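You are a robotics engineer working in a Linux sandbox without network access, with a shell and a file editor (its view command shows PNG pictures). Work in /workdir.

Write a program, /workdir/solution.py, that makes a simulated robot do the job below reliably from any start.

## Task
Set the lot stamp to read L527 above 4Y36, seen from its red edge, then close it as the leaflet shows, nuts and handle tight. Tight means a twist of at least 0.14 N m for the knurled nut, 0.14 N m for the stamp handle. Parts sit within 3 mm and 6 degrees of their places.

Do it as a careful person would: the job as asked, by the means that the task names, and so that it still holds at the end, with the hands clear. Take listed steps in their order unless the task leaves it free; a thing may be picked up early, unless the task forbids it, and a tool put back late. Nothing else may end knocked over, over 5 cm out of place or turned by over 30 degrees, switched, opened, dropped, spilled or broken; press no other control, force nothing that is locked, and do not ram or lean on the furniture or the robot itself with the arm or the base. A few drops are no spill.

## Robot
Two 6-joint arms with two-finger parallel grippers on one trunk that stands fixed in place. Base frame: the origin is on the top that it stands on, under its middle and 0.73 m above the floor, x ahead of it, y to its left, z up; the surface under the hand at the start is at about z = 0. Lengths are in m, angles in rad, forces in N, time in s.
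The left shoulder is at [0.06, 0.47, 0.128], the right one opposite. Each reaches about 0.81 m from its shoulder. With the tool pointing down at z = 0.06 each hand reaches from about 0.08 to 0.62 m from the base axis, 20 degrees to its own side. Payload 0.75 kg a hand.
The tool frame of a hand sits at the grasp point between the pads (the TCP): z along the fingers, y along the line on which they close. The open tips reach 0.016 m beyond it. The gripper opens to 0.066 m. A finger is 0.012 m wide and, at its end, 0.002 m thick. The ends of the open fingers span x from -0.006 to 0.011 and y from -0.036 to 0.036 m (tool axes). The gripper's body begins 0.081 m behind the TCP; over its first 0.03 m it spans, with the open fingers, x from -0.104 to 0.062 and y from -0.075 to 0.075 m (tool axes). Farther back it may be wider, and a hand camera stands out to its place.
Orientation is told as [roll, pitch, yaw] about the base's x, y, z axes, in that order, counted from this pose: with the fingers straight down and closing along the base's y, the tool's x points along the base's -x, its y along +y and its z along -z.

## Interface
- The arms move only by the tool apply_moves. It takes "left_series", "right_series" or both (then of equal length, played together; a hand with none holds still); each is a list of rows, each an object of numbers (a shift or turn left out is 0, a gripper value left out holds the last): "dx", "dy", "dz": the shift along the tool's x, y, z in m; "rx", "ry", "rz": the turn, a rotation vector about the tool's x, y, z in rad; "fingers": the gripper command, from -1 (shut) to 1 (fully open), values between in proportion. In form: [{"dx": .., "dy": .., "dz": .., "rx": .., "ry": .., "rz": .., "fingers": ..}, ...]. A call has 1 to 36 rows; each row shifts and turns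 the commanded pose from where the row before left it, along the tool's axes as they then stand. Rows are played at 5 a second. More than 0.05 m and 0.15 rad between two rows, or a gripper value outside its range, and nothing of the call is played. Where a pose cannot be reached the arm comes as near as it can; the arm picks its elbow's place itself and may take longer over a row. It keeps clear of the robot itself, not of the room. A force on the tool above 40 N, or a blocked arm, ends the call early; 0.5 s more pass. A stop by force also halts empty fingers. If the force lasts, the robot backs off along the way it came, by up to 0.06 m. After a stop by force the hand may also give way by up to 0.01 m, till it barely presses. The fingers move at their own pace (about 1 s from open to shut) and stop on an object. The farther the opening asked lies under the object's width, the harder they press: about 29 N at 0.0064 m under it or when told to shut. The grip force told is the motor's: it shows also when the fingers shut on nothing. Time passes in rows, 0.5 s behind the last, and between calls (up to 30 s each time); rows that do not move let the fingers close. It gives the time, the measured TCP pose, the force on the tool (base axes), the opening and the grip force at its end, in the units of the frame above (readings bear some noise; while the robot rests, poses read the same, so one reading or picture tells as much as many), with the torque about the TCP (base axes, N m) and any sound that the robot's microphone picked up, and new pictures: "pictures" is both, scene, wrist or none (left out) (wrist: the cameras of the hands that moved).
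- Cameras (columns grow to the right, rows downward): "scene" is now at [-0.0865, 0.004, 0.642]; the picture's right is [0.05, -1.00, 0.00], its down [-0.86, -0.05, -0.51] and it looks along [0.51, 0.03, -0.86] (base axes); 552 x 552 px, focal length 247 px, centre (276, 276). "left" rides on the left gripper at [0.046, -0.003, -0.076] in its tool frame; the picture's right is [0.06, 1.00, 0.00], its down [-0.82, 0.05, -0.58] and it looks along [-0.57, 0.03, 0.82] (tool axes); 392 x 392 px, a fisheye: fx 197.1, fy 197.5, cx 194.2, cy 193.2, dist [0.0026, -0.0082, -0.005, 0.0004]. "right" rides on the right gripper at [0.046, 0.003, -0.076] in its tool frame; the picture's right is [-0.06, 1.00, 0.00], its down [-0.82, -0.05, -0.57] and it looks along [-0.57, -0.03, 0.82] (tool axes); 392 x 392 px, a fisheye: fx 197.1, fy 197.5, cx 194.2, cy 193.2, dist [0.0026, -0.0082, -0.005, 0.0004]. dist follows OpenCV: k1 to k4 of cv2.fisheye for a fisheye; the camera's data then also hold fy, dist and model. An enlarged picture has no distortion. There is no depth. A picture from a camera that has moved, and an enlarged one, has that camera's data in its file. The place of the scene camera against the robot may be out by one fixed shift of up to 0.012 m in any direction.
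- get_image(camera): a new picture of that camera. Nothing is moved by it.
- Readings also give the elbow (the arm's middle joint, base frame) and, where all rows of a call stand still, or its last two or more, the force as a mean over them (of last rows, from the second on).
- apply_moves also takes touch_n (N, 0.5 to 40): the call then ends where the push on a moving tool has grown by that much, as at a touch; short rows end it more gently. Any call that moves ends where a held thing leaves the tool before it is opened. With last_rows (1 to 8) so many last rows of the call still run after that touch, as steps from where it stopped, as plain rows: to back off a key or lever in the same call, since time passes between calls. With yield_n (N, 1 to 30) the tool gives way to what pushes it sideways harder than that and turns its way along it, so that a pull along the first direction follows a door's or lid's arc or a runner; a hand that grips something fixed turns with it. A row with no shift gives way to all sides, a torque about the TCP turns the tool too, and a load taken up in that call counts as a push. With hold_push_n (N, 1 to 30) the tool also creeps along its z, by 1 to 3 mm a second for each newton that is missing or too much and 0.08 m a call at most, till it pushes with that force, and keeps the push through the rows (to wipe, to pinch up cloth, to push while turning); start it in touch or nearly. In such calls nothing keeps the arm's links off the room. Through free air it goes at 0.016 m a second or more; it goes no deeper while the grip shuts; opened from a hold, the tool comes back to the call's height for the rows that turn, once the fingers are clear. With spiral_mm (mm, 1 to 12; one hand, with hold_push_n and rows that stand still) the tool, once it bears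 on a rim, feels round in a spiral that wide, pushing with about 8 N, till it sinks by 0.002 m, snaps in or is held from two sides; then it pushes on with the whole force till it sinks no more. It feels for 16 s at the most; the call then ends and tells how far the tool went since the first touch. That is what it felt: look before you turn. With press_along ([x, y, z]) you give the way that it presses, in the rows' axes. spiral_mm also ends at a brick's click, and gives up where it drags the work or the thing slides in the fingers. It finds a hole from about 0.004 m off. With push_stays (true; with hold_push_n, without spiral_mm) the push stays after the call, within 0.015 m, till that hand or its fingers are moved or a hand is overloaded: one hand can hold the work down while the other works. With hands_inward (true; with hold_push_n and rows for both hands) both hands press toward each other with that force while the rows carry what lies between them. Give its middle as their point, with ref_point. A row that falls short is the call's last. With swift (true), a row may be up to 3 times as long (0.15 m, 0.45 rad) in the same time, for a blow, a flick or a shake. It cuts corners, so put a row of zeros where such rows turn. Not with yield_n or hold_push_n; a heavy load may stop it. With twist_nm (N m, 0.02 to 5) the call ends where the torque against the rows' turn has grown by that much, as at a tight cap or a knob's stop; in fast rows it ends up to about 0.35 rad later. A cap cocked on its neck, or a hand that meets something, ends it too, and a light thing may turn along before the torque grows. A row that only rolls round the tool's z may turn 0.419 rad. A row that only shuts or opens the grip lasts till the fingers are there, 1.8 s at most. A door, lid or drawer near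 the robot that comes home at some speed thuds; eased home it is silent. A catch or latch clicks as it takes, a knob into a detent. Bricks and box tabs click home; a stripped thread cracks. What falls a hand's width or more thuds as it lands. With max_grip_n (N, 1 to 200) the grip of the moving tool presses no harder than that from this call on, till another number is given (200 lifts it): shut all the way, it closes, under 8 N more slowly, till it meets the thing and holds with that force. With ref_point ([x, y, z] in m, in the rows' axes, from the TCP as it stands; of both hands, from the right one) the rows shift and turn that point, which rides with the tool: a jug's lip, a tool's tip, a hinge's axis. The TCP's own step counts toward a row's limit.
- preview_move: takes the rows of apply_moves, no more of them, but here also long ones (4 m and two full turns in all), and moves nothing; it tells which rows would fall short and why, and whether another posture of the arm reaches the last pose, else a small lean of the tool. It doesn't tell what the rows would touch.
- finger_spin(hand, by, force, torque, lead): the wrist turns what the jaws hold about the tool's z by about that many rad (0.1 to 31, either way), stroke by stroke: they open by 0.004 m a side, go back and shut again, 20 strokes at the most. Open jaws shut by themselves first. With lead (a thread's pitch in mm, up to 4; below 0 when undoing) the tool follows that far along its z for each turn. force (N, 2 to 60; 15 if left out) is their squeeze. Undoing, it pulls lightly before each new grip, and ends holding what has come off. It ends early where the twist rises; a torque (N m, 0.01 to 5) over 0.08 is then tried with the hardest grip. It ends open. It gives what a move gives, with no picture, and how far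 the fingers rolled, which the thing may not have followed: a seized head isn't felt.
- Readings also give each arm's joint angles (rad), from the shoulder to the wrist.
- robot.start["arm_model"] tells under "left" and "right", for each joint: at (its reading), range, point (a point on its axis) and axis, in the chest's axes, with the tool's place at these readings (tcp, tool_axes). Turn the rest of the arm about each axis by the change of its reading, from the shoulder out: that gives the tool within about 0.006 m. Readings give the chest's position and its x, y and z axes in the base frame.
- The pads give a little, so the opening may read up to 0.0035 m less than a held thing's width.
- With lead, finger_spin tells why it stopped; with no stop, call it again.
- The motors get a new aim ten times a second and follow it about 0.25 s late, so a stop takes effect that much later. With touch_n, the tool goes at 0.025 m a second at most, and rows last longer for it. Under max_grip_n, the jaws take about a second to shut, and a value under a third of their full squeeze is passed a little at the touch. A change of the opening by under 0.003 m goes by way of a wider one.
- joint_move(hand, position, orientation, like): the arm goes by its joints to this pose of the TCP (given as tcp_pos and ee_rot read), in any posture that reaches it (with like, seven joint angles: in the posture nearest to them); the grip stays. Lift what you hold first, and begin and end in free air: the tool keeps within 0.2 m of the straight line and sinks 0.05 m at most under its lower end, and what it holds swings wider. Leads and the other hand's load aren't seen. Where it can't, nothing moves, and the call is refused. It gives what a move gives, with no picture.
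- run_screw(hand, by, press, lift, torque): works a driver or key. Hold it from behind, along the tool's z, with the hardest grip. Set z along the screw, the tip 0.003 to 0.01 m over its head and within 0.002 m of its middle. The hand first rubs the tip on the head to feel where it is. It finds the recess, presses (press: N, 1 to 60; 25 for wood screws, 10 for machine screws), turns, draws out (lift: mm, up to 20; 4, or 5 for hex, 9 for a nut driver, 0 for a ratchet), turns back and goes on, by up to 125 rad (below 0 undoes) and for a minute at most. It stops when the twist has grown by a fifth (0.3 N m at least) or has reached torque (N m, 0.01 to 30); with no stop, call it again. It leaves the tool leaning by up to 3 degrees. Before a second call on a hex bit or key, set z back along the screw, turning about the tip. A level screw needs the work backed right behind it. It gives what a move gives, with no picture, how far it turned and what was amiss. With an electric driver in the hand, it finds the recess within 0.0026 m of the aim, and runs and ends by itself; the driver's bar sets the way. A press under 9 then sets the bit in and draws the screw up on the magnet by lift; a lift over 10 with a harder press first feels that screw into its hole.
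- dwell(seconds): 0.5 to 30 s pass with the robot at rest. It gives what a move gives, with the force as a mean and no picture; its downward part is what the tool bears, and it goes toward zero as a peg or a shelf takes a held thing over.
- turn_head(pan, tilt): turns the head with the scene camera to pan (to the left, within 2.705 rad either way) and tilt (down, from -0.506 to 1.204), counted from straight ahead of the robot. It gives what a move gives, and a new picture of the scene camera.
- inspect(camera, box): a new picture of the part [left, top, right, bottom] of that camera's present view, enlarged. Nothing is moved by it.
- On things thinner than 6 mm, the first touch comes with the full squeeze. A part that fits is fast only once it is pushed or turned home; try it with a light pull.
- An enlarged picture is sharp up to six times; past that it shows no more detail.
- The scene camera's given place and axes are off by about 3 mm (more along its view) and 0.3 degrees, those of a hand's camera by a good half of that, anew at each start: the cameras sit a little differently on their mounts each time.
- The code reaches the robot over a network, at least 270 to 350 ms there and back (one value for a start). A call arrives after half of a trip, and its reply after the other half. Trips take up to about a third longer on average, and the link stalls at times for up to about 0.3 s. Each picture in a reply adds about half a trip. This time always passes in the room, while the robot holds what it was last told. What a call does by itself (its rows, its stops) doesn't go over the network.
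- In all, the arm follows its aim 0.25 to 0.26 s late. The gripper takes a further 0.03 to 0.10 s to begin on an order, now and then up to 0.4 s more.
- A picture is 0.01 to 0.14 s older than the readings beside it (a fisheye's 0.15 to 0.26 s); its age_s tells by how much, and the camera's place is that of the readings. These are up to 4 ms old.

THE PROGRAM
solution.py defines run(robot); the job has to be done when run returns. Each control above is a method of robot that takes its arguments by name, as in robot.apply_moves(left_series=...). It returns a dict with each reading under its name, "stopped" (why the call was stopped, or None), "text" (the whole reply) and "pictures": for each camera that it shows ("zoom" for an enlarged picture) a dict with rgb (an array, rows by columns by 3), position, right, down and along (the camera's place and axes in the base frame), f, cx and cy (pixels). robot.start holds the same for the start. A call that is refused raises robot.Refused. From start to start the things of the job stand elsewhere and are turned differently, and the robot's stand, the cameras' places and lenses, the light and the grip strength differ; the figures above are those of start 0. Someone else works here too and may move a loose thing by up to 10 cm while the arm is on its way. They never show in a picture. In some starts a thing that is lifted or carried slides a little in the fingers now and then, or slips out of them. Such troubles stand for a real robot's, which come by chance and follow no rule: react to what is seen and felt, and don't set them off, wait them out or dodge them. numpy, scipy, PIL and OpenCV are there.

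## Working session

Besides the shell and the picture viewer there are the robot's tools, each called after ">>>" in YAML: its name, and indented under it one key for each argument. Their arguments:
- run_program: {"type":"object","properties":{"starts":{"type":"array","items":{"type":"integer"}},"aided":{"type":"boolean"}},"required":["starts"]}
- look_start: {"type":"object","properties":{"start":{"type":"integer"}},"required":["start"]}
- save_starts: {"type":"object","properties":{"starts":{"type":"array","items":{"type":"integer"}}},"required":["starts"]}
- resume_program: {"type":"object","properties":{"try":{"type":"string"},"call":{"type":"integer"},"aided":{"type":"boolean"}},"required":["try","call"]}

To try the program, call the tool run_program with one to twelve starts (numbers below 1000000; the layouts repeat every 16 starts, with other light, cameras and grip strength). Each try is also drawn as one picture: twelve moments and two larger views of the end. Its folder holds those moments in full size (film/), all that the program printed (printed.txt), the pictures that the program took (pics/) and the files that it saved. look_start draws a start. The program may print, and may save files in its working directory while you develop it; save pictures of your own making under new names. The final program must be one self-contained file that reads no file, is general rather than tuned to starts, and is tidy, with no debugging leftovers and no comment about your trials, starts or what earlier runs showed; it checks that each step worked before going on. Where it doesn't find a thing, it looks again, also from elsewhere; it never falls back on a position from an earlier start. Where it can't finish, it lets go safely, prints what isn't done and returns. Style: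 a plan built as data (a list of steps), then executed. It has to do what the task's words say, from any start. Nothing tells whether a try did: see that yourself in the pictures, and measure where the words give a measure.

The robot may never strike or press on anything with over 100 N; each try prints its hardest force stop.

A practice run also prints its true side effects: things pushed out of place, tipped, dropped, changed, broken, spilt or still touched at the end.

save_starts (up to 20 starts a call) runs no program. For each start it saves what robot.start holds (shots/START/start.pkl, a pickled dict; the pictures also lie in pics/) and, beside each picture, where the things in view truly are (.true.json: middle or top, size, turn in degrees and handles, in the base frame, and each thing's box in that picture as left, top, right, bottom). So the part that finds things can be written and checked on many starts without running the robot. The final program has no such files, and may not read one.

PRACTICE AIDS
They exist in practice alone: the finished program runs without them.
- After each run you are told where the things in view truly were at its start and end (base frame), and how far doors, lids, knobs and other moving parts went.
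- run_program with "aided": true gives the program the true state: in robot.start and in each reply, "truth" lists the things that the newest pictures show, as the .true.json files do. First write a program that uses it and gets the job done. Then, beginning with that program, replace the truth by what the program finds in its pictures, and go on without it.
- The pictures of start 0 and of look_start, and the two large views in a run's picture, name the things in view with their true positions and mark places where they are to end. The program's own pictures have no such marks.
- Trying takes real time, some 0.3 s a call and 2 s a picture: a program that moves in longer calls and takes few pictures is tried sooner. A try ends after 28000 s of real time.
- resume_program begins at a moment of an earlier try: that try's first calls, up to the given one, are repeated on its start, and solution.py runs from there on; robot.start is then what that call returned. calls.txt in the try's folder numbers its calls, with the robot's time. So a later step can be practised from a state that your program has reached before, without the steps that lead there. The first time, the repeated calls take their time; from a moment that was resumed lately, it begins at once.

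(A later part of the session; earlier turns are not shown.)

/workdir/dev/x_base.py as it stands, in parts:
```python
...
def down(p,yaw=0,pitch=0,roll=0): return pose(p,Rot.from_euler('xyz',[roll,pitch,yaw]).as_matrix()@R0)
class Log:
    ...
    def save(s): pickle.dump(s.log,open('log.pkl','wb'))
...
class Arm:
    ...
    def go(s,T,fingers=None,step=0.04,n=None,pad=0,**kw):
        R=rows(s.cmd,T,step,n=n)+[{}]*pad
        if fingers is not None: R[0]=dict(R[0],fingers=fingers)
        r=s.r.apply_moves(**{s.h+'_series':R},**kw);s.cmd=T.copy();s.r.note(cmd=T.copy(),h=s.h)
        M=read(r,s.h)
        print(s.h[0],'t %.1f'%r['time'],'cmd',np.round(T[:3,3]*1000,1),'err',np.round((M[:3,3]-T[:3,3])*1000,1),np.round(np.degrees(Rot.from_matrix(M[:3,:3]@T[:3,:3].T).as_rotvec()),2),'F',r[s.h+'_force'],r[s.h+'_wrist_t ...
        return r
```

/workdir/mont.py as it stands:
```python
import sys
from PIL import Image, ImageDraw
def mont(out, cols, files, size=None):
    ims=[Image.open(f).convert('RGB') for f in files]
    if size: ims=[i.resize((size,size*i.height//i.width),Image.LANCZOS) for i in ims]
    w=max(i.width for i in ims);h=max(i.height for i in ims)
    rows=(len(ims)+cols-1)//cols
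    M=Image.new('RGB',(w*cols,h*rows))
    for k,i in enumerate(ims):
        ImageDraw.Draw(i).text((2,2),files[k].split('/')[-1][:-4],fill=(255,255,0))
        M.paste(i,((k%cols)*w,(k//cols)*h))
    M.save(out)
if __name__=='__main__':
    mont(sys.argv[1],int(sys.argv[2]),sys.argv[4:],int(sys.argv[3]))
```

```bash
cd /workdir; D=$(ls -d runs/* | tail -1); head -40 $D/printed.txt; ls $D $D/pics | tr '\n' ' '
```

```text
r t 3.1 cmd [ 200. -500.  300.] err [ 0.  -0.1 -5. ] [1.32 0.57 0.11] F [0.6, 0.0, -4.3] [-0.1, -0.26, -0.06] 0.0661 
l t 5.8 cmd [200. 500. 300.] err [ 3.1 -0.3 -0.6] [-0.8  -0.52 -0.06] F [5.2, 1.9, 5.0] [0.06, -0.22, 0.04] 0.0661 
l t 11.4 cmd [240.  30. 150.] err [0.  3.2 2.7] [ 0.   -0.29  0.34] F [-3.2, 9.8, -4.1] [-0.23, -0.01, 0.01] 0.0661 
l t 12.9 cmd [240.  30.  60.] err [ 1.4 -1.3  9.1] [-0.4  -0.52  0.12] F [0.2, -2.3, 3.8] [0.16, 0.12, 0.04] 0.0661 
l t 17.6 cmd [240.  30.  60.] err [ 1.4 -0.7  6.9] [-0.4  -0.4   0.12] F [-0.8, 1.7, 1.2] [0.07, -0.04, 0.0] 0.0221 
l t 20.1 cmd [240.  30.  60.] err [ 1.5 -0.5  6.4] [-0.29 -0.4   0.17] F [-0.1, 1.3, 1.3] [0.08, -0.01, -0.02] 0.0221 
l t 21.2 cmd [240.  30.  60.] err [ 1.4 -0.6  6.1] [-0.29 -0.4   0.17] F [-1.8, 1.4, 2.3] [0.03, -0.04, -0.02] 0.0221 
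l t 22.2 cmd [240.  30.  60.] err [ 1.4 -0.5  5.9] [-0.29 -0.29  0.17] F [-1.1, 1.1, 1.2] [0.07, -0.06, -0.03] 0.0221 
l t 23.3 cmd [241.  30.  60.] err [ 1.  -0.2  5.4] [-0.23 -0.29  0.17] F [-2.4, 5.0, 0.3] [0.02, -0.04, 0.01] 0.0221 
l t 24.4 cmd [242.  30.  60.] err [ 0.4 -0.1  5.3] [-0.23 -0.29  0.17] F [-1.9, 4.3, 1.5] [0.07, 0.02, 0.0] 0.0221 
l t 25.5 cmd [243.  30.  60.] err [0.9 0.6 4.6] [-0.11 -0.29  0.17] F [-2.1, 5.3, 0.7] [0.06, -0.05, 0.01] 0.0221 
l t 26.5 cmd [244.  30.  60.] err [0.  0.6 4.3] [-0.11 -0.29  0.06] F [-4.3, 8.3, -0.4] [-0.08, -0.04, 0.03] 0.0221 
l t 27.5 cmd [245.  30.  60.] err [-0.4  0.8  3.4] [ 0.   -0.17  0.11] F [-3.6, 8.8, -0.9] [-0.07, -0.07, -0.03] 0.0221 
l t 28.6 cmd [246.  30.  60.] err [-0.4  0.7  2.7] [ 0.   -0.23  0.06] F [-4.0, 10.1, -1.2] [-0.1, -0.05, -0.02] 0.0221 
l t 29.6 cmd [245.  30.  60.] err [0.8 0.4 2.2] [ 0.   -0.23  0.06] F [-1.4, 3.9, 1.1] [0.08, 0.1, 0.03] 0.0221 
l t 30.6 cmd [244.  30.  60.] err [1.5 0.2 2.3] [ 0.   -0.23  0.06] F [1.1, -0.1, 1.9] [0.19, 0.11, -0.02] 0.0221 
l t 31.7 cmd [243.  30.  60.] err [2.1 0.  2.2] [ 0.   -0.23  0.06] F [0.1, 0.5, 1.7] [0.17, 0.15, -0.02] 0.0221 
l t 32.7 cmd [242.  30.  60.] err [ 2.3 -0.2  1.9] [ 0.   -0.23  0.17] F [1.0, -0.3, 0.6] [0.2, 0.13, -0.06] 0.0221 
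l t 33.8 cmd [241.  30.  60.] err [ 2.3 -0.9  1.8] [ 0.   -0.23  0.17] F [0.8, -1.7, 1.2] [0.22, 0.15, 0.03] 0.0221 
l t 34.9 cmd [240.  30.  60.] err [ 2.8 -1.2  1.5] [-0.11 -0.29  0.17] F [3.7, -4.6, 2.6] [0.19, 0.16, 0.01] 0.0221 
l t 35.9 cmd [239.  30.  60.] err [ 2.2 -1.7  1.4] [ 0.   -0.29  0.17] F [3.2, -5.0, 2.7] [0.17, 0.08, 0.01] 0.0221 
l t 36.9 cmd [238.  30.  60.] err [ 2.3 -0.7 -0.2] [ 0.17 -0.23  0.11] F [2.3, -3.8, 1.5] [0.22, 0.12, 0.02] 0.0221 
l t 38.0 cmd [237.  30.  60.] err [ 2.4 -0.5 -0.9] [ 0.17 -0.23  0.06] F [3.2, -6.6, 1.8] [0.2, 0.13, 0.01] 0.0221 
l t 39.1 cmd [238.  30.  60.] err [ 1.3 -0.3 -1.1] [ 0.17 -0.23  0.06] F [1.8, -4.6, 1.2] [0.18, 0.07, 0.02] 0.0221 
l t 40.1 cmd [239.  30.  60.] err [ 0.3 -0.2 -1.2] [ 0.29 -0.23  0.06] F [-0.8, 1.8, 0.0] [-0.01, 0.03, 0.0] 0.0221 
l t 41.2 cmd [240.  30.  60.] err [-0.2 -0.1 -1.1] [ 0.23 -0.17  0.11] F [-1.6, 3.7, -0.7] [-0.03, 0.02, 0.03] 0.0221 
l t 42.3 cmd [240.  31.  60.] err [-0.1 -1.1 -1.1] [ 0.23 -0.17  0.11] F [0.1, -3.2, 0.2] [0.09, 0.1, 0.0] 0.0221 
l t 43.3 cmd [240.  32.  60.] err [ 0.1 -1.8 -1.7] [ 0.29 -0.11  0.11] F [2.0, -6.5, 1.8] [0.19, 0.11, 0.06] 0.0221 
l t 44.4 cmd [240.  33.  60.] err [-0.1 -1.5 -2.7] [ 0.4  -0.11  0.17] F [2.5, -8.0, 1.2] [0.18, 0.11, 0.04] 0.0221 
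l t 45.4 cmd [240.  34.  60.] err [-0.2 -1.3 -3.8] [0.63 0.   0.17] F [3.6, -7.9, 0.2] [0.2, 0.1, 0.01] 0.0221 
l t 46.5 cmd [240.  35.  60.] err [-0.2 -1.  -5.3] [0.8  0.   0.17] F [4.7, -9.3, 1.3] [0.21, 0.13, 0.02] 0.0221 
l t 47.5 cmd [240.  36.  60.] err [-0.5 -0.5 -7. ] [0.92 0.12 0.17] F [4.4, -9.5, 0.4] [0.22, 0.09, 0.06] 0.0221 
l t 48.7 cmd [240.  35.  60.] err [-0.5  0.7 -7. ] [0.92 0.12 0.17] F [1.3, -2.6, -1.6] [0.0, 0.0, 0.03] 0.0221 
l t 49.8 cmd [240.  34.  60.] err [-0.4  1.6 -6.8] [0.92 0.12 0.17] F [-0.4, 2.0, -2.0] [-0.07, 0.01, 0.01] 0.0221 
l t 50.9 cmd [240.  33.  60.] err [-0.2  2.2 -6.3] [0.8  0.12 0.17] F [-2.8, 6.1, -3.1] [-0.15, -0.03, -0.04] 0.0221 
l t 51.9 cmd [240.  32.  60.] err [ 0.1  2.3 -5.4] [0.69 0.   0.17] F [-1.8, 7.0, -3.1] [-0.24, -0.09, 0.03] 0.0221 
l t 53.0 cmd [240.  31.  60.] err [ 0.5  2.2 -3.5] [ 0.52 -0.11  0.17] F [-3.2, 7.0, -2.9] [-0.23, -0.1, -0.01] 0.0221 
l t 54.1 cmd [240.  30.  60.] err [ 0.9  2.2 -2.7] [ 0.4  -0.11  0.17] F [-2.7, 7.7, -2.7] [-0.23, -0.05, -0.03] 0.0221 
l t 55.1 cmd [240.  29.  60.] err [ 0.9  2.9 -2.5] [ 0.29 -0.23  0.17] F [-3.2, 7.5, -2.3] [-0.19, -0.03, -0.02] 0.0221 
l t 56.2 cmd [240.  28.  60.] err [ 1.3  2.3 -0.4] [ 0.11 -0.23  0.06] F [-4.0, 8.7, -1.4] [-0.19, -0.08, -0.02] 0.0221 
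runs/004_start14: calls.txt film film.png log.pkl pics printed.txt solution.py  runs/004_start14/pics: 000_left.json 000_left.png 000_right.json 000_right.png 000_scene.json 000_scene.png 004_scene.json 004_scene.png 005_zoom.json 005_zoom.png 007_left.json 007_left.png 007_scene.json 007_scene.png 008_zoom.json 008_zoom.png 009_zoom.json 009_zoom.png 010_zoom.json 010_zoom.png 011_zoom.json 011_zoom.png 013_zoom.json 013_zoom.png 015_zoom.json 015_zoom.png 016_zoom.json 016_zoom.png 
```

```bash
cd /workdir; P=runs/004_start14/pics; python3 mont.py /tmp/a.png 3 560 $P/007_left.png $P/00[589]_zoom.png $P/01*_zoom.png; tail -n3 $P/007_left.json $P/00[89]_zoom.json $P/010_zoom.json; python3 -c "
from PIL import Image
print(Image.open('$P/009_zoom.png').size)
import cv2,scipy,numpy;print(cv2.__version__,scipy.__version__,numpy.__version__)
import importlib
for m in ['matplotlib','torch','sklearn','numba','mujoco','skimage']:
    print(m,importlib.util.find_spec(m) is not None)
"; which gcc g++ cc; fc-list | head; find / -name "*.ttf" 2>/dev/null | head
```

```text
==> runs/004_start14/pics/007_left.json <==
{"position": [0.2375, 0.0745, 0.1456], "right": [0.998, 0.062, 0.0074], "down": [0.0462, -0.8126, 0.581], "along": [0.0421, -0.5795, -0.8139], "f": 197.1, "cx": 194.2, "cy": 193.2, "fy": 197.5, "dist": [0.0026, -0.0082, -0.005, 0.0004], "model": "fisheye", "age_s": 0.173}
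==> runs/004_start14/pics/008_zoom.json <==
{"position": [0.2377, 0.0747, 0.1447], "right": [0.998, 0.0622, 0.0071], "down": [0.0465, -0.812, 0.5818], "along": [0.042, -0.5803, -0.8133], "f": 91.4, "cx": 195.8, "cy": 195.8, "age_s": 0.179}
==> runs/004_start14/pics/009_zoom.json <==
{"position": [0.2377, 0.0747, 0.1445], "right": [0.998, 0.0622, 0.007], "down": [0.0466, -0.8122, 0.5815], "along": [0.0419, -0.58, -0.8135], "f": 170.6, "cx": 191.2, "cy": 264.3, "age_s": 0.191}
==> runs/004_start14/pics/010_zoom.json <==
{"position": [0.2377, 0.0748, 0.1443], "right": [0.998, 0.0623, 0.0069], "down": [0.0467, -0.8124, 0.5812], "along": [0.0418, -0.5797, -0.8138], "f": 527.4, "cx": 193.2, "cy": 284.7, "age_s": 0.203}(392, 392)
4.12.0 1.16.1 2.3.5
matplotlib False
torch False
sklearn False
numba False
mujoco True
skimage False
which: no g++ in (/usr/local/sbin:/usr/local/bin:/usr/sbin:/usr/bin:/sbin:/bin)
which: no cc in (/usr/local/sbin:/usr/local/bin:/usr/sbin:/usr/bin:/sbin:/bin)
bash: fc-list: command not found
```

View /tmp/a.png

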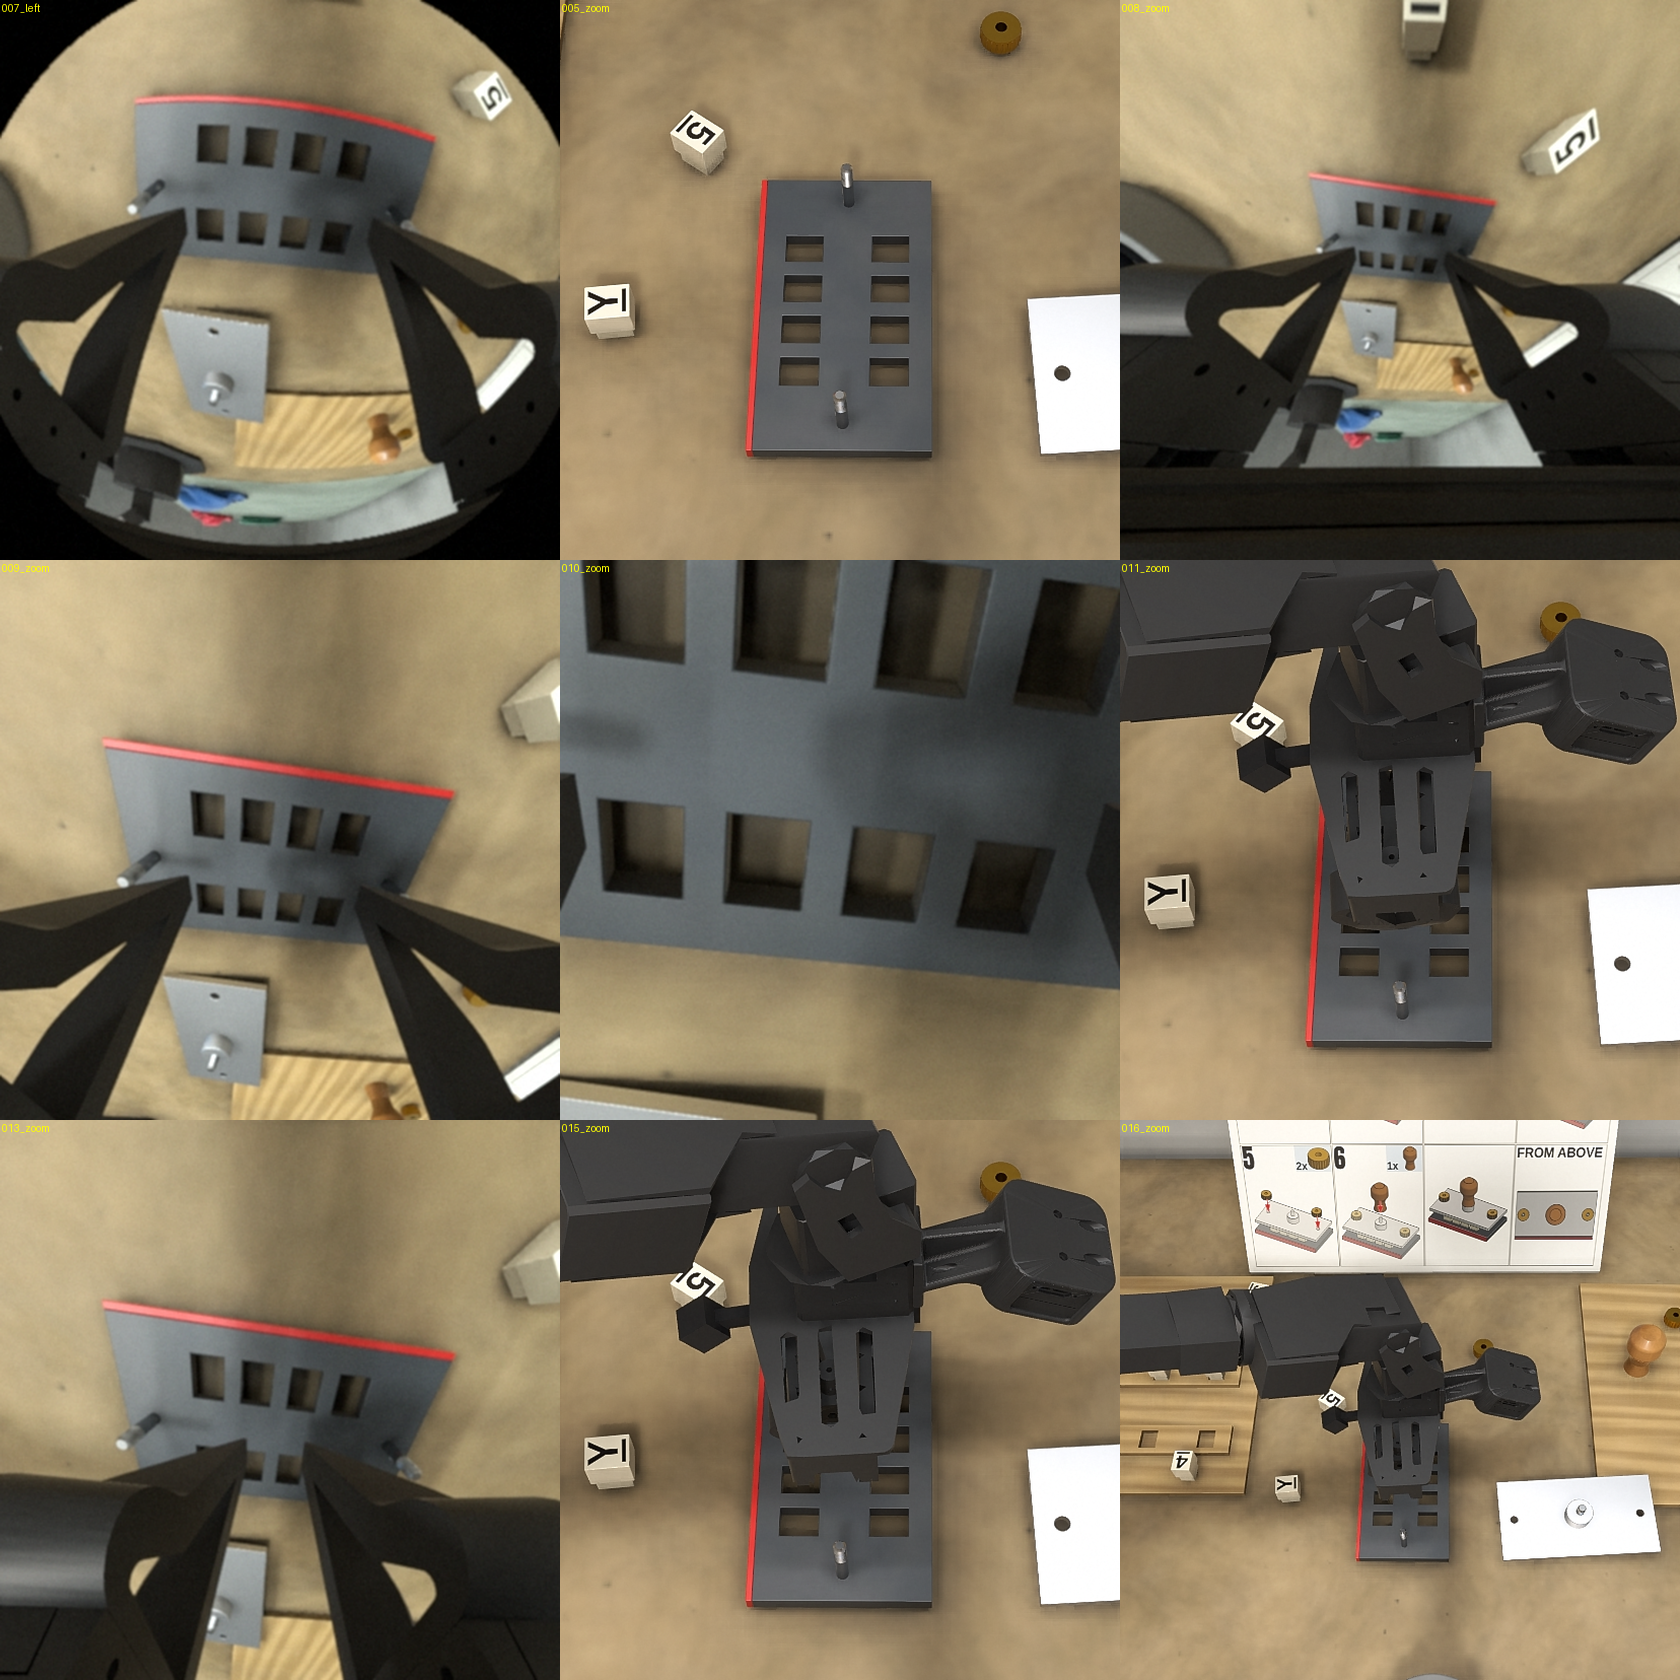

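```bash
cd /workdir; cat dev/x_base.py > solution.py; cat >> solution.py <<'E'
def run(robot):
    import io,contextlib
    robot=Log(robot)
    with contextlib.redirect_stdout(io.StringIO()):
        L=Arm(robot,'left');R=Arm(robot,'right')
        R.go(down([0.22,-0.55,0.3]))
        L.go(down([0.22,0.55,0.3]))
    r=robot.turn_head(pan=0.0,tilt=0.95)
    p=r['pictures']['scene']
    def pr(P):
        d=np.array(P)-p['position'];z=d@p['along']
        return np.stack([p['cx']+p['f']*(d@p['right'])/z, p['cy']+p['f']*(d@p['down'])/z],-1)
    g=np.array([[x,y,0.01] for x in np.arange(0,0.72,0.02) for y in np.arange(-0.6,0.66,0.02) if not (x<0.18 and abs(y)>0.36)])
    uv=pr(g);v0=int(uv[:,1].min())-4
    for v in range(v0,int(uv[:,1].max()),88):
        m=uv[(uv[:,1]>=v)&(uv[:,1]<v+92)]
        for u in range(max(0,int(m[:,0].min())),min(552,int(m[:,0].max())),88):
            u=min(u,460)
            robot.inspect(camera='scene',box=[u,v,u+92,v+92])
    robot.save()
E
```

```text
(no output)
```

>>> run_program:
  starts: [1,3,5,11,13,15]
  aided: true

```text
start 1: the program ran to its end; ended at 19 s after 21 calls; force stops 0; side effects: none; picture: runs/005_start1/film.png
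truly, at the start (base frame, m): stamp frame middle [0.175, -0.047, 0.024], turned 52.0 degrees; two type middle [0.455, 0.051, 0.014], turned -44.0 degrees; three type middle [0.187, 0.293, 0.009], turned 165.0 degrees; four type middle [0.432, 0.368, 0.022], turned -9.0 degrees; five type middle [0.269, 0.399, 0.022], turned 156.0 degrees; six type middle [0.133, 0.196, 0.014], turned 14.0 degrees; seven type middle [0.52, 0.343, 0.022], turned -103.0 degrees; letter l type middle [0.286, 0.117, 0.014], turned 103.0 degrees; letter y type middle [0.206, 0.078, 0.014], turned 90.0 degrees; stamp back plate middle [0.218, -0.309, 0.023], turned -33.0 degrees; knurled nut middle [0.418, -0.33, 0.015], turned -75.0 degrees; knurled nut middle [0.476, -0.057, 0.007], turned -57.0 degrees; stamp handle middle [0.133, -0.182, 0.029], turned 89.0 degrees; nine type middle [0.383, 0.235, 0.022], turned -90.0 degrees; eight type middle [0.383, 0.295, 0.022], turned -90.0 degrees; lot stamp parts board middle [0.383, 0.325, 0.007], turned -90.0 degrees
truly, at the end (base frame, m): stamp frame middle [0.175, -0.047, 0.024], turned 52.0 degrees; two type middle [0.455, 0.051, 0.014], turned -44.0 degrees; three type middle [0.187, 0.293, 0.009], turned 165.0 degrees; four type middle [0.432, 0.368, 0.022], turned -9.0 degrees; five type middle [0.269, 0.399, 0.022], turned 156.0 degrees; six type middle [0.133, 0.196, 0.014], turned 14.0 degrees; seven type middle [0.52, 0.343, 0.022], turned -103.0 degrees; letter l type middle [0.286, 0.117, 0.014], turned 103.0 degrees; letter y type middle [0.206, 0.078, 0.014], turned 90.0 degrees; stamp back plate middle [0.218, -0.309, 0.023], turned -33.0 degrees; knurled nut middle [0.418, -0.33, 0.015], turned -75.0 degrees; knurled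 nut middle [0.476, -0.057, 0.007], turned -57.0 degrees; stamp handle middle [0.133, -0.182, 0.029], turned 89.0 degrees; letter m type middle [0.298, 0.355, 0.022], turned -90.0 degrees; blue jersey middle [0.141, -0.79, 0.022], its own corners (two of the hem, then the upper outer ends) [[0.191, -0.767, 0.003], [0.137, -0.796, 0.002], [0.109, -0.728, 0.001], [0.185, -0.905, 0.002]], the middle of its top edge [0.096, -0.825, 0.002], 22% lying open; lot stamp parts board middle [0.383, 0.325, 0.007], turned -90.0 degrees

start 3: the program ran to its end; ended at 14 s after 18 calls; force stops 0; side effects: none; picture: runs/005_start3/film.png
truly, at the start (base frame, m): stamp frame middle [0.427, 0.097, 0.024], turned -61.0 degrees; two type middle [0.327, 0.214, 0.014], turned 140.0 degrees; three type middle [0.497, 0.364, 0.022], turned 125.0 degrees; four type middle [0.346, 0.42, 0.022], turned -110.0 degrees; five type middle [0.313, 0.577, 0.014], turned -23.0 degrees; six type middle [0.275, 0.543, 0.011], turned -173.0 degrees; seven type middle [0.508, 0.552, 0.014], turned -156.0 degrees; letter l type middle [0.441, 0.376, 0.022], turned -87.0 degrees; letter y type middle [0.27, 0.064, 0.014], turned 170.0 degrees; stamp back plate middle [0.447, -0.208, 0.024], turned 84.0 degrees; knurled nut middle [0.223, 0.008, 0.007], turned 169.0 degrees; knurled nut middle [0.124, -0.257, 0.007], turned 47.0 degrees; stamp handle middle [0.468, -0.396, 0.029], turned 65.0 degrees; nine type middle [0.383, 0.285, 0.022], turned -90.0 degrees; eight type middle [0.383, 0.345, 0.022], turned -90.0 degrees; letter m type middle [0.298, 0.405, 0.022], turned -90.0 degrees
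truly, at the end (base frame, m): stamp frame middle [0.427, 0.097, 0.024], turned -61.0 degrees; two type middle [0.327, 0.214, 0.014], turned 140.0 degrees; three type middle [0.497, 0.364, 0.022], turned 125.0 degrees; four type middle [0.346, 0.42, 0.022], turned -110.0 degrees; five type middle [0.313, 0.577, 0.014], turned -23.0 degrees; six type middle [0.275, 0.543, 0.011], turned -173.0 degrees; seven type middle [0.508, 0.552, 0.014], turned -156.0 degrees; letter l type middle [0.441, 0.376, 0.022], turned -87.0 degrees; letter y type middle [0.27, 0.064, 0.014], turned 170.0 degrees; stamp back plate middle [0.447, -0.208, 0.024], turned 84.0 degrees; knurled nut middle [0.223, 0.008, 0.007], turned 169.0 degrees; knurled nut middle [0.124, -0.257, 0.007], turned 47.0 degrees; stamp handle middle [0.468, -0.396, 0.029], turned 65.0 degrees; letter m type middle [0.298, 0.405, 0.022], turned -90.0 degrees; blue jersey middle [0.142, -0.74, 0.022], its own corners (two of the hem, then the upper outer ends) [[0.192, -0.717, 0.003], [0.138, -0.746, 0.002], [0.109, -0.678, 0.001], [0.185, -0.855, 0.002]], the middle of its top edge [0.096, -0.775, 0.002], 22% lying open; lot stamp parts board middle [0.383, 0.375, 0.007], turned -90.0 degrees

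start 5: the program ran to its end; ended at 15 s after 18 calls; force stops 0; side effects: none; picture: runs/005_start5/film.png
truly, at the start (base frame, m): stamp frame middle [0.159, -0.067, 0.024], turned -28.0 degrees; two type middle [0.382, 0.361, 0.022], turned -64.0 degrees; three type middle [0.411, 0.491, 0.014], turned 97.0 degrees; four type middle [0.359, 0.408, 0.022], turned 176.0 degrees; five type middle [0.107, 0.141, 0.014], turned 77.0 degrees; six type middle [0.307, 0.492, 0.014], turned -32.0 degrees; seven type middle [0.217, 0.254, 0.022], turned 15.0 degrees; letter l type middle [0.453, 0.441, 0.014], turned 42.0 degrees; letter y type middle [0.406, 0.076, 0.014], turned 141.0 degrees; stamp back plate middle [0.227, -0.272, 0.024], turned -94.0 degrees; knurled nut middle [0.397, -0.074, 0.007], turned -170.0 degrees; knurled nut middle [0.435, -0.031, 0.007], turned -115.0 degrees; stamp handle middle [0.383, -0.402, 0.037], turned 102.0 degrees; nine type middle [0.333, 0.185, 0.022], turned -90.0 degrees; eight type middle [0.333, 0.245, 0.022], turned -90.0 degrees; lot stamp parts board middle [0.333, 0.275, 0.007], turned -90.0 degrees
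truly, at the end (base frame, m): stamp frame middle [0.159, -0.067, 0.024], turned -28.0 degrees; two type middle [0.382, 0.361, 0.022], turned -64.0 degrees; three type middle [0.411, 0.491, 0.014], turned 97.0 degrees; four type middle [0.359, 0.408, 0.022], turned 176.0 degrees; five type middle [0.107, 0.141, 0.014], turned 77.0 degrees; six type middle [0.307, 0.492, 0.014], turned -32.0 degrees; seven type middle [0.217, 0.254, 0.022], turned 15.0 degrees; letter l type middle [0.453, 0.441, 0.014], turned 42.0 degrees; letter y type middle [0.406, 0.076, 0.014], turned 141.0 degrees; stamp back plate middle [0.227, -0.272, 0.024], turned -94.0 degrees; knurled nut middle [0.397, -0.074, 0.007], turned -170.0 degrees; knurled nut middle [0.435, -0.031, 0.007], turned -115.0 degrees; stamp handle middle [0.383, -0.402, 0.037], turned 102.0 degrees; lot stamp parts board middle [0.329, -0.38, 0.004], turned -88.0 degrees; letter m type middle [0.248, 0.305, 0.022], turned -90.0 degrees; lot stamp parts board middle [0.333, 0.275, 0.007], turned -90.0 degrees

start 11: the program ran to its end; ended at 16 s after 18 calls; force stops 0; side effects: none; picture: runs/005_start11/film.png
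truly, at the start (base frame, m): stamp frame middle [0.187, 0.147, 0.024], turned 161.0 degrees; two type middle [0.309, 0.595, 0.014], turned -156.0 degrees; three type middle [0.346, 0.548, 0.009], turned -86.0 degrees; four type middle [0.203, 0.285, 0.014], turned -4.0 degrees; five type middle [0.509, 0.195, 0.014], turned 175.0 degrees; six type middle [0.502, 0.491, 0.022], turned -118.0 degrees; seven type middle [0.428, 0.32, 0.022], turned 90.0 degrees; letter l type middle [0.193, 0.441, 0.014], turned -90.0 degrees; letter y type middle [0.429, 0.205, 0.011], turned -39.0 degrees; stamp back plate middle [0.408, 0.051, 0.016], turned 130.0 degrees; knurled nut middle [0.243, -0.246, 0.015], turned 5.0 degrees; knurled nut middle [0.424, -0.095, 0.007], turned -168.0 degrees; stamp handle middle [0.485, -0.212, 0.037], turned -168.0 degrees; letter m type middle [0.298, 0.405, 0.022], turned -90.0 degrees; eight type middle [0.383, 0.345, 0.022], turned -90.0 degrees; lot stamp parts board middle [0.383, 0.375, 0.007], turned -90.0 degrees
truly, at the end (base frame, m): stamp frame middle [0.187, 0.147, 0.024], turned 161.0 degrees; two type middle [0.309, 0.595, 0.014], turned -156.0 degrees; three type middle [0.346, 0.548, 0.009], turned -86.0 degrees; four type middle [0.203, 0.285, 0.014], turned -4.0 degrees; five type middle [0.509, 0.195, 0.014], turned 175.0 degrees; six type middle [0.502, 0.491, 0.022], turned -118.0 degrees; seven type middle [0.428, 0.32, 0.022], turned 90.0 degrees; letter l type middle [0.193, 0.441, 0.014], turned -90.0 degrees; letter y type middle [0.429, 0.205, 0.011], turned -39.0 degrees; stamp back plate middle [0.408, 0.051, 0.016], turned 130.0 degrees; knurled nut middle [0.243, -0.246, 0.015], turned 5.0 degrees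; knurled nut middle [0.424, -0.095, 0.007], turned -168.0 degrees; stamp handle middle [0.485, -0.212, 0.037], turned -168.0 degrees; letter m type middle [0.298, 0.405, 0.022], turned -90.0 degrees; blue jersey middle [0.142, -0.74, 0.022], its own corners (two of the hem, then the upper outer ends) [[0.192, -0.717, 0.003], [0.138, -0.746, 0.002], [0.109, -0.678, 0.001], [0.185, -0.855, 0.002]], the middle of its top edge [0.096, -0.775, 0.002], 22% lying open; lot stamp parts board middle [0.383, 0.375, 0.007], turned -90.0 degrees

start 13: the program ran to its end; ended at 16 s after 17 calls; force stops 0; side effects: none; picture: runs/005_start13/film.png
truly, at the start (base frame, m): stamp frame middle [0.157, 0.027, 0.024], turned 99.0 degrees; two type middle [0.407, 0.505, 0.011], turned 31.0 degrees; three type middle [0.387, 0.537, 0.014], turned -59.0 degrees; four type middle [0.339, 0.326, 0.022], turned 83.0 degrees; five type middle [0.421, 0.063, 0.014], turned 160.0 degrees; six type middle [0.337, 0.122, 0.014], turned -47.0 degrees; seven type middle [0.527, 0.267, 0.022], turned 112.0 degrees; letter l type middle [0.247, 0.331, 0.022], turned -159.0 degrees; letter y type middle [0.331, 0.501, 0.009], turned -75.0 degrees; stamp back plate middle [0.293, -0.178, 0.024], turned -17.0 degrees; knurled nut middle [0.477, 0.048, 0.007], turned -178.0 degrees; knurled nut middle [0.346, -0.373, 0.015], turned -157.0 degrees; stamp handle middle [0.294, -0.348, 0.037], turned -61.0 degrees; nine type middle [0.383, 0.235, 0.022], turned -90.0 degrees; eight type middle [0.383, 0.295, 0.022], turned -90.0 degrees; lot stamp parts board middle [0.383, 0.325, 0.007], turned -90.0 degrees
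truly, at the end (base frame, m): stamp frame middle [0.157, 0.027, 0.024], turned 99.0 degrees; two type middle [0.407, 0.505, 0.011], turned 31.0 degrees; three type middle [0.387, 0.537, 0.014], turned -59.0 degrees; four type middle [0.339, 0.326, 0.022], turned 83.0 degrees; five type middle [0.421, 0.063, 0.014], turned 160.0 degrees; six type middle [0.337, 0.122, 0.014], turned -47.0 degrees; seven type middle [0.527, 0.267, 0.022], turned 112.0 degrees; letter l type middle [0.247, 0.331, 0.022], turned -159.0 degrees; letter y type middle [0.331, 0.501, 0.009], turned -75.0 degrees; stamp back plate middle [0.293, -0.178, 0.024], turned -17.0 degrees; knurled nut middle [0.477, 0.048, 0.007], turned -178.0 degrees; knurled nut middle [0.346, -0.373, 0.015], turned -157.0 degrees; stamp handle middle [0.294, -0.348, 0.037], turned -61.0 degrees; letter m type middle [0.298, 0.355, 0.022], turned -90.0 degrees; blue jersey middle [0.141, -0.79, 0.022], its own corners (two of the hem, then the upper outer ends) [[0.191, -0.767, 0.003], [0.137, -0.796, 0.002], [0.109, -0.728, 0.001], [0.185, -0.905, 0.002]], the middle of its top edge [0.096, -0.825, 0.002], 22% lying open; lot stamp parts board middle [0.383, 0.325, 0.007], turned -90.0 degrees

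start 15: the program ran to its end; ended at 13 s after 18 calls; force stops 0; side effects: none; picture: runs/005_start15/film.png
truly, at the start (base frame, m): stamp frame middle [0.168, -0.112, 0.024], turned -173.0 degrees; two type middle [0.029, 0.201, 0.014], turned 101.0 degrees; three type middle [0.067, 0.13, 0.014], turned 81.0 degrees; four type middle [0.402, -0.063, 0.014], turned -100.0 degrees; five type middle [0.34, -0.059, 0.014], turned -36.0 degrees; six type middle [0.28, 0.073, 0.014], turned 54.0 degrees; seven type middle [0.231, 0.175, 0.022], turned 149.0 degrees; letter l type middle [0.423, 0.266, 0.022], turned -116.0 degrees; letter y type middle [0.223, 0.111, 0.014], turned -11.0 degrees; stamp back plate middle [0.201, -0.473, 0.024], turned 84.0 degrees; knurled nut middle [0.365, 0.071, 0.007], turned 97.0 degrees; knurled nut middle [0.321, -0.007, 0.007], turned 110.0 degrees; stamp handle middle [0.189, -0.261, 0.037], turned -133.0 degrees; lot stamp parts board middle [0.271, -0.388, 0.004], turned -93.0 degrees; lot stamp parts board middle [0.283, 0.275, 0.007], turned -90.0 degrees; eight type middle [0.283, 0.245, 0.022], turned -90.0 degrees
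truly, at the end (base frame, m): stamp frame middle [0.168, -0.112, 0.024], turned -173.0 degrees; two type middle [0.029, 0.201, 0.014], turned 101.0 degrees; three type middle [0.067, 0.13, 0.014], turned 81.0 degrees; four type middle [0.402, -0.063, 0.014], turned -100.0 degrees; five type middle [0.34, -0.059, 0.014], turned -36.0 degrees; six type middle [0.28, 0.073, 0.014], turned 54.0 degrees; seven type middle [0.231, 0.175, 0.022], turned 149.0 degrees; letter l type middle [0.423, 0.266, 0.022], turned -116.0 degrees; letter y type middle [0.223, 0.111, 0.014], turned -11.0 degrees; stamp back plate middle [0.201, -0.473, 0.024], turned 84.0 degrees; knurled nut middle [0.365, 0.071, 0.007], turned 97.0 degrees; knurled nut middle [0.321, -0.007, 0.007], turned 110.0 degrees; stamp handle middle [0.189, -0.261, 0.037], turned -133.0 degrees; lot stamp parts board middle [0.271, -0.388, 0.004], turned -93.0 degrees; letter m type middle [0.198, 0.305, 0.022], turned -90.0 degrees; lot stamp parts board middle [0.283, 0.275, 0.007], turned -90.0 degrees
```

```bash
cd /workdir; ls runs; du -sh runs; df -h .
```

```text
002_start1
003_start0
004_start14
005_start1
005_start11
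005_start13
005_start15
005_start3
005_start5
78M	runs
Filesystem      Size  Used Avail Use% Mounted on
/dev/vda        252G  1.5G   80G   2% /
```

```bash
cd /workdir; cat > dev/data.py <<'E'
import json,glob,os,pickle,numpy as np,cv2
from PIL import Image
def pic(path):
    path=path[:-4] if path.endswith('.png') else path
    d=json.load(open(path+'.json'))
    d={k:(np.array(v) if isinstance(v,list) else v) for k,v in d.items()}
    d['rgb']=np.array(Image.open(path+'.png').convert('RGB'));d['path']=path
    return d
def pics(run,pat='*_zoom'): return [pic(p) for p in sorted(glob.glob(f'/workdir/runs/{run}/pics/{pat}.png'),key=lambda s:int(os.path.basename(s).split('_')[0]))]
def log(run): return pickle.load(open(f'/workdir/runs/{run}/log.pkl','rb'))
def truth(s):
    out=[]
    for c in ['scene','left','right']:
        for t in json.load(open(f'/workdir/shots/{s%16}/pics/000_{c}.true.json'))['things']:
            if 'centre' in t and not any(o['name']==t['name'] and o['centre']==t['centre'] for o in out): out.append(t)
    return out
def mosaic(P):
    cx=max(p['cx'] for p in P);cy=max(p['cy'] for p in P)
    W=int(round(cx-min(p['cx'] for p in P)))+552;H=int(round(cy-min(p['cy'] for p in P)))+552
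    M=np.zeros((H,W,3),np.uint8)
    for p in P:
        u=int(round(cx-p['cx']));v=int(round(cy-p['cy']));M[v:v+552,u:u+552]=p['rgb']
    return dict(P[0],cx=cx,cy=cy,rgb=M)
def save(a,path='/tmp/a.png'): Image.fromarray(np.clip(a,0,255).astype(np.uint8)).save(path)
def grid(ims,cols,path='/tmp/a.png'):
    h=max(i.shape[0] for i in ims);w=max(i.shape[1] for i in ims)
    M=np.zeros((h*((len(ims)+cols-1)//cols),w*cols,3),np.uint8)
    for k,i in enumerate(ims):
        if i.ndim==2: i=np.dstack([i]*3)
        M[(k//cols)*h:(k//cols)*h+i.shape[0],(k%cols)*w:(k%cols)*w+i.shape[1]]=np.clip(i,0,255)
    save(M,path)
E
cd dev; python3 -c "
from data import *
ms=[mosaic(pics('005_start%d'%s))['rgb'] for s in (5,13)]
print([m.shape for m in ms])
grid([cv2.resize(m,None,fx=.65,fy=.65,interpolation=cv2.INTER_AREA) for m in ms],1)
"
```

```text
[(1608, 3192, 3), (1608, 2766, 3)]
```

View /tmp/a.png

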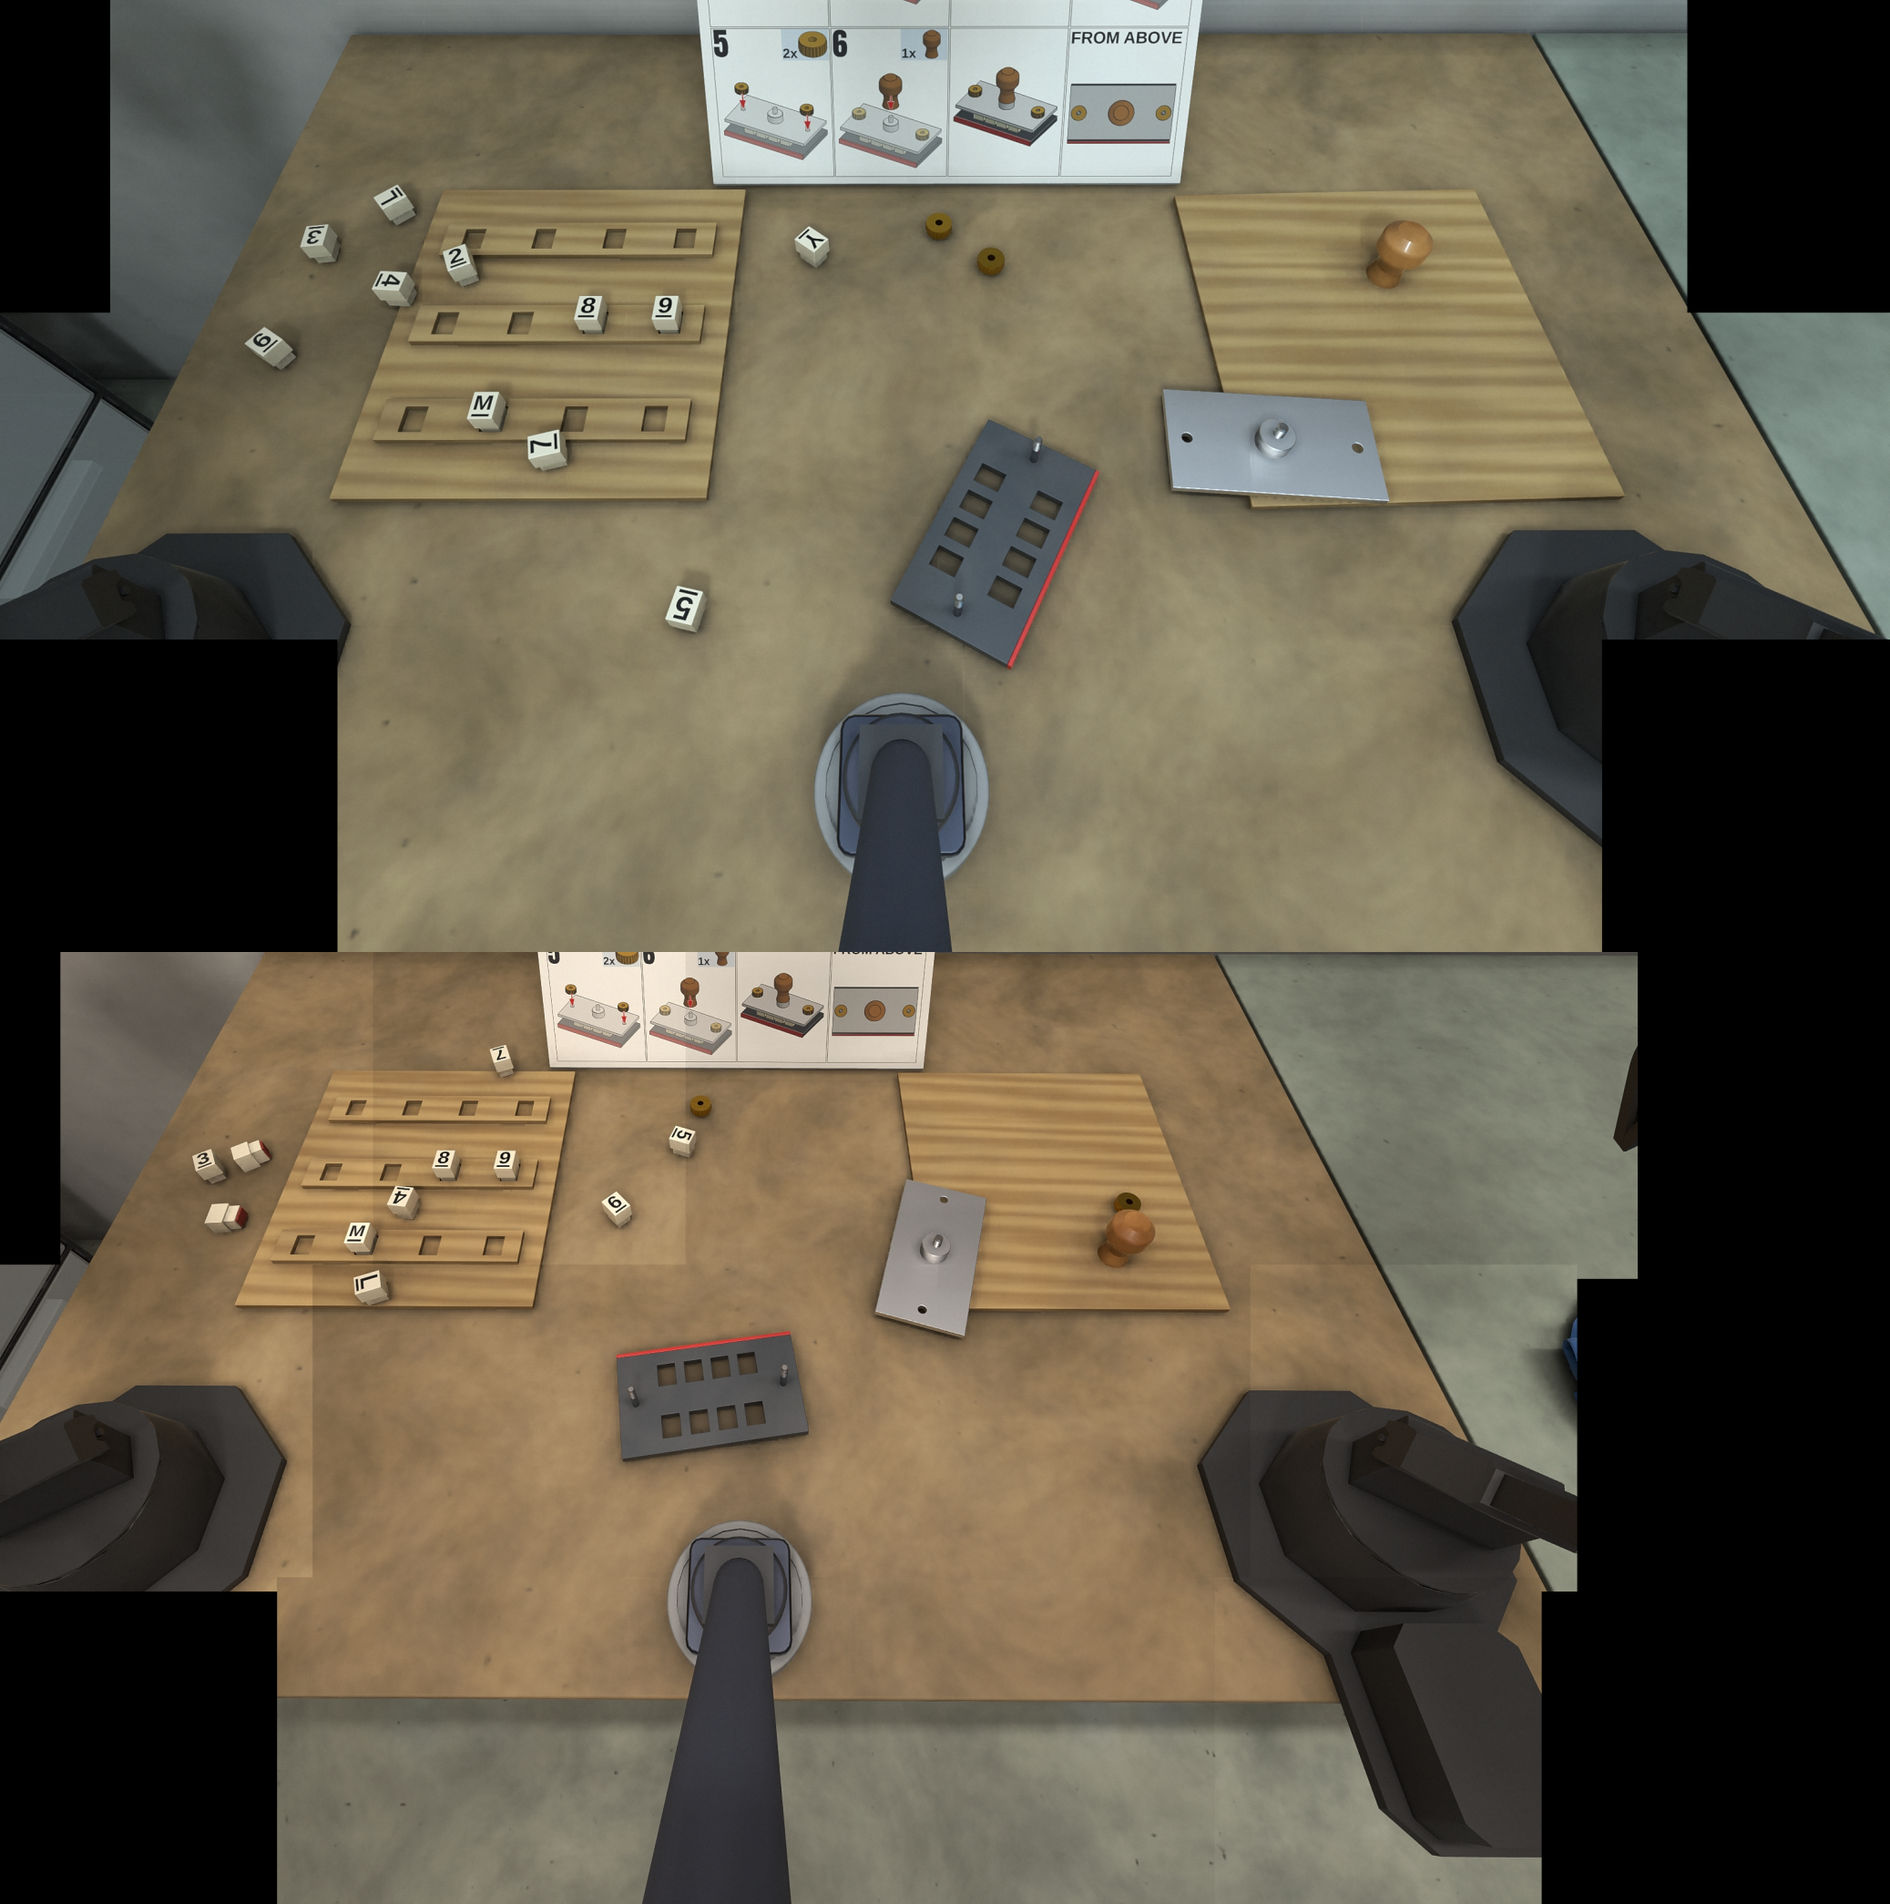

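```bash
cd /workdir; cat dev/x_base.py > solution.py; cat >> solution.py <<'E'
def run(robot):
    import io,contextlib
    robot=Log(robot)
    rng=np.random.default_rng(1)
    with contextlib.redirect_stdout(io.StringIO()):
        L=Arm(robot,'left');R=Arm(robot,'right')
        R.go(down([0.22,-0.55,0.3]))
        L.go(down([0.22,0.55,0.3]))
        r=robot.turn_head(pan=0.0,tilt=0.95)
        p=r['pictures']['scene']
        F=np.array([t for t in robot.start['truth'] if t['name']=='stamp frame'][0]['centre']);F[2]=0
        d=F-p['position'];z=d@p['along'];h=46
        u,v=p['cx']+p['f']*(d@p['right'])/z, p['cy']+p['f']*(d@p['down'])/z
        robot.inspect(camera='scene',box=[int(u)-h,int(v)-h,int(u)+h,int(v)+h])
        for A,sg,n in ((L,1,30),(R,-1,16)):
            def shot():
                M=A.cmd;c=M[:3,3]+M[:3,:3]@[0.046,0,-0.076]
                pts=F+np.array([[x,y,0] for x in(-.075,.075) for y in (-.075,.075)])-c
                C=M[:3,:3]@np.array([[0.06*sg,1,0],[-.82,.05*sg,-.58],[-.57,.03*sg,.82]]).T
                q=pts@C;rr=np.hypot(q[:,0],q[:,1]);uv=194+197*q[:,:2]*(np.arctan2(rr,q[:,2])/rr)[:,None]
                m=uv.mean(0);h=min(120,np.ptp(uv,axis=0).max()/2)
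                m=np.clip(m,h+25,392-h-25)
                robot.inspect(camera=A.h,box=[int(m[0]-h),int(m[1]-h),int(m[0]+h),int(m[1]+h)])
            A.go(down(F+[0,0,0.2],-sg*1.2))
            for i in range(n):
                yaw=-sg*1.2+2.2*np.sin(i*0.5)
                P=F+[rng.uniform(-.02,.05),sg*rng.uniform(-.02,.08),rng.uniform(.08,.13)]
                A.go(down(P,yaw,rng.uniform(-.1,.4),rng.uniform(-.3,.3)),pad=3)
                shot()
            if A is L:
                A.go(down(F+[0,0,0.06],-0.3),pad=3);shot()
                for ax in range(2):
                    for d in [3,3,-3,-3,-3,-3,3,3]:
                        T=L.cmd.copy();T[ax,3]+=d*0.001;L.go(T);shot()
            A.go(down(F+[0,0,0.2],-sg*1.2))
            A.go(down([0.22,sg*0.55,0.3]))
    robot.save()
E
```

```text
(no output)
```

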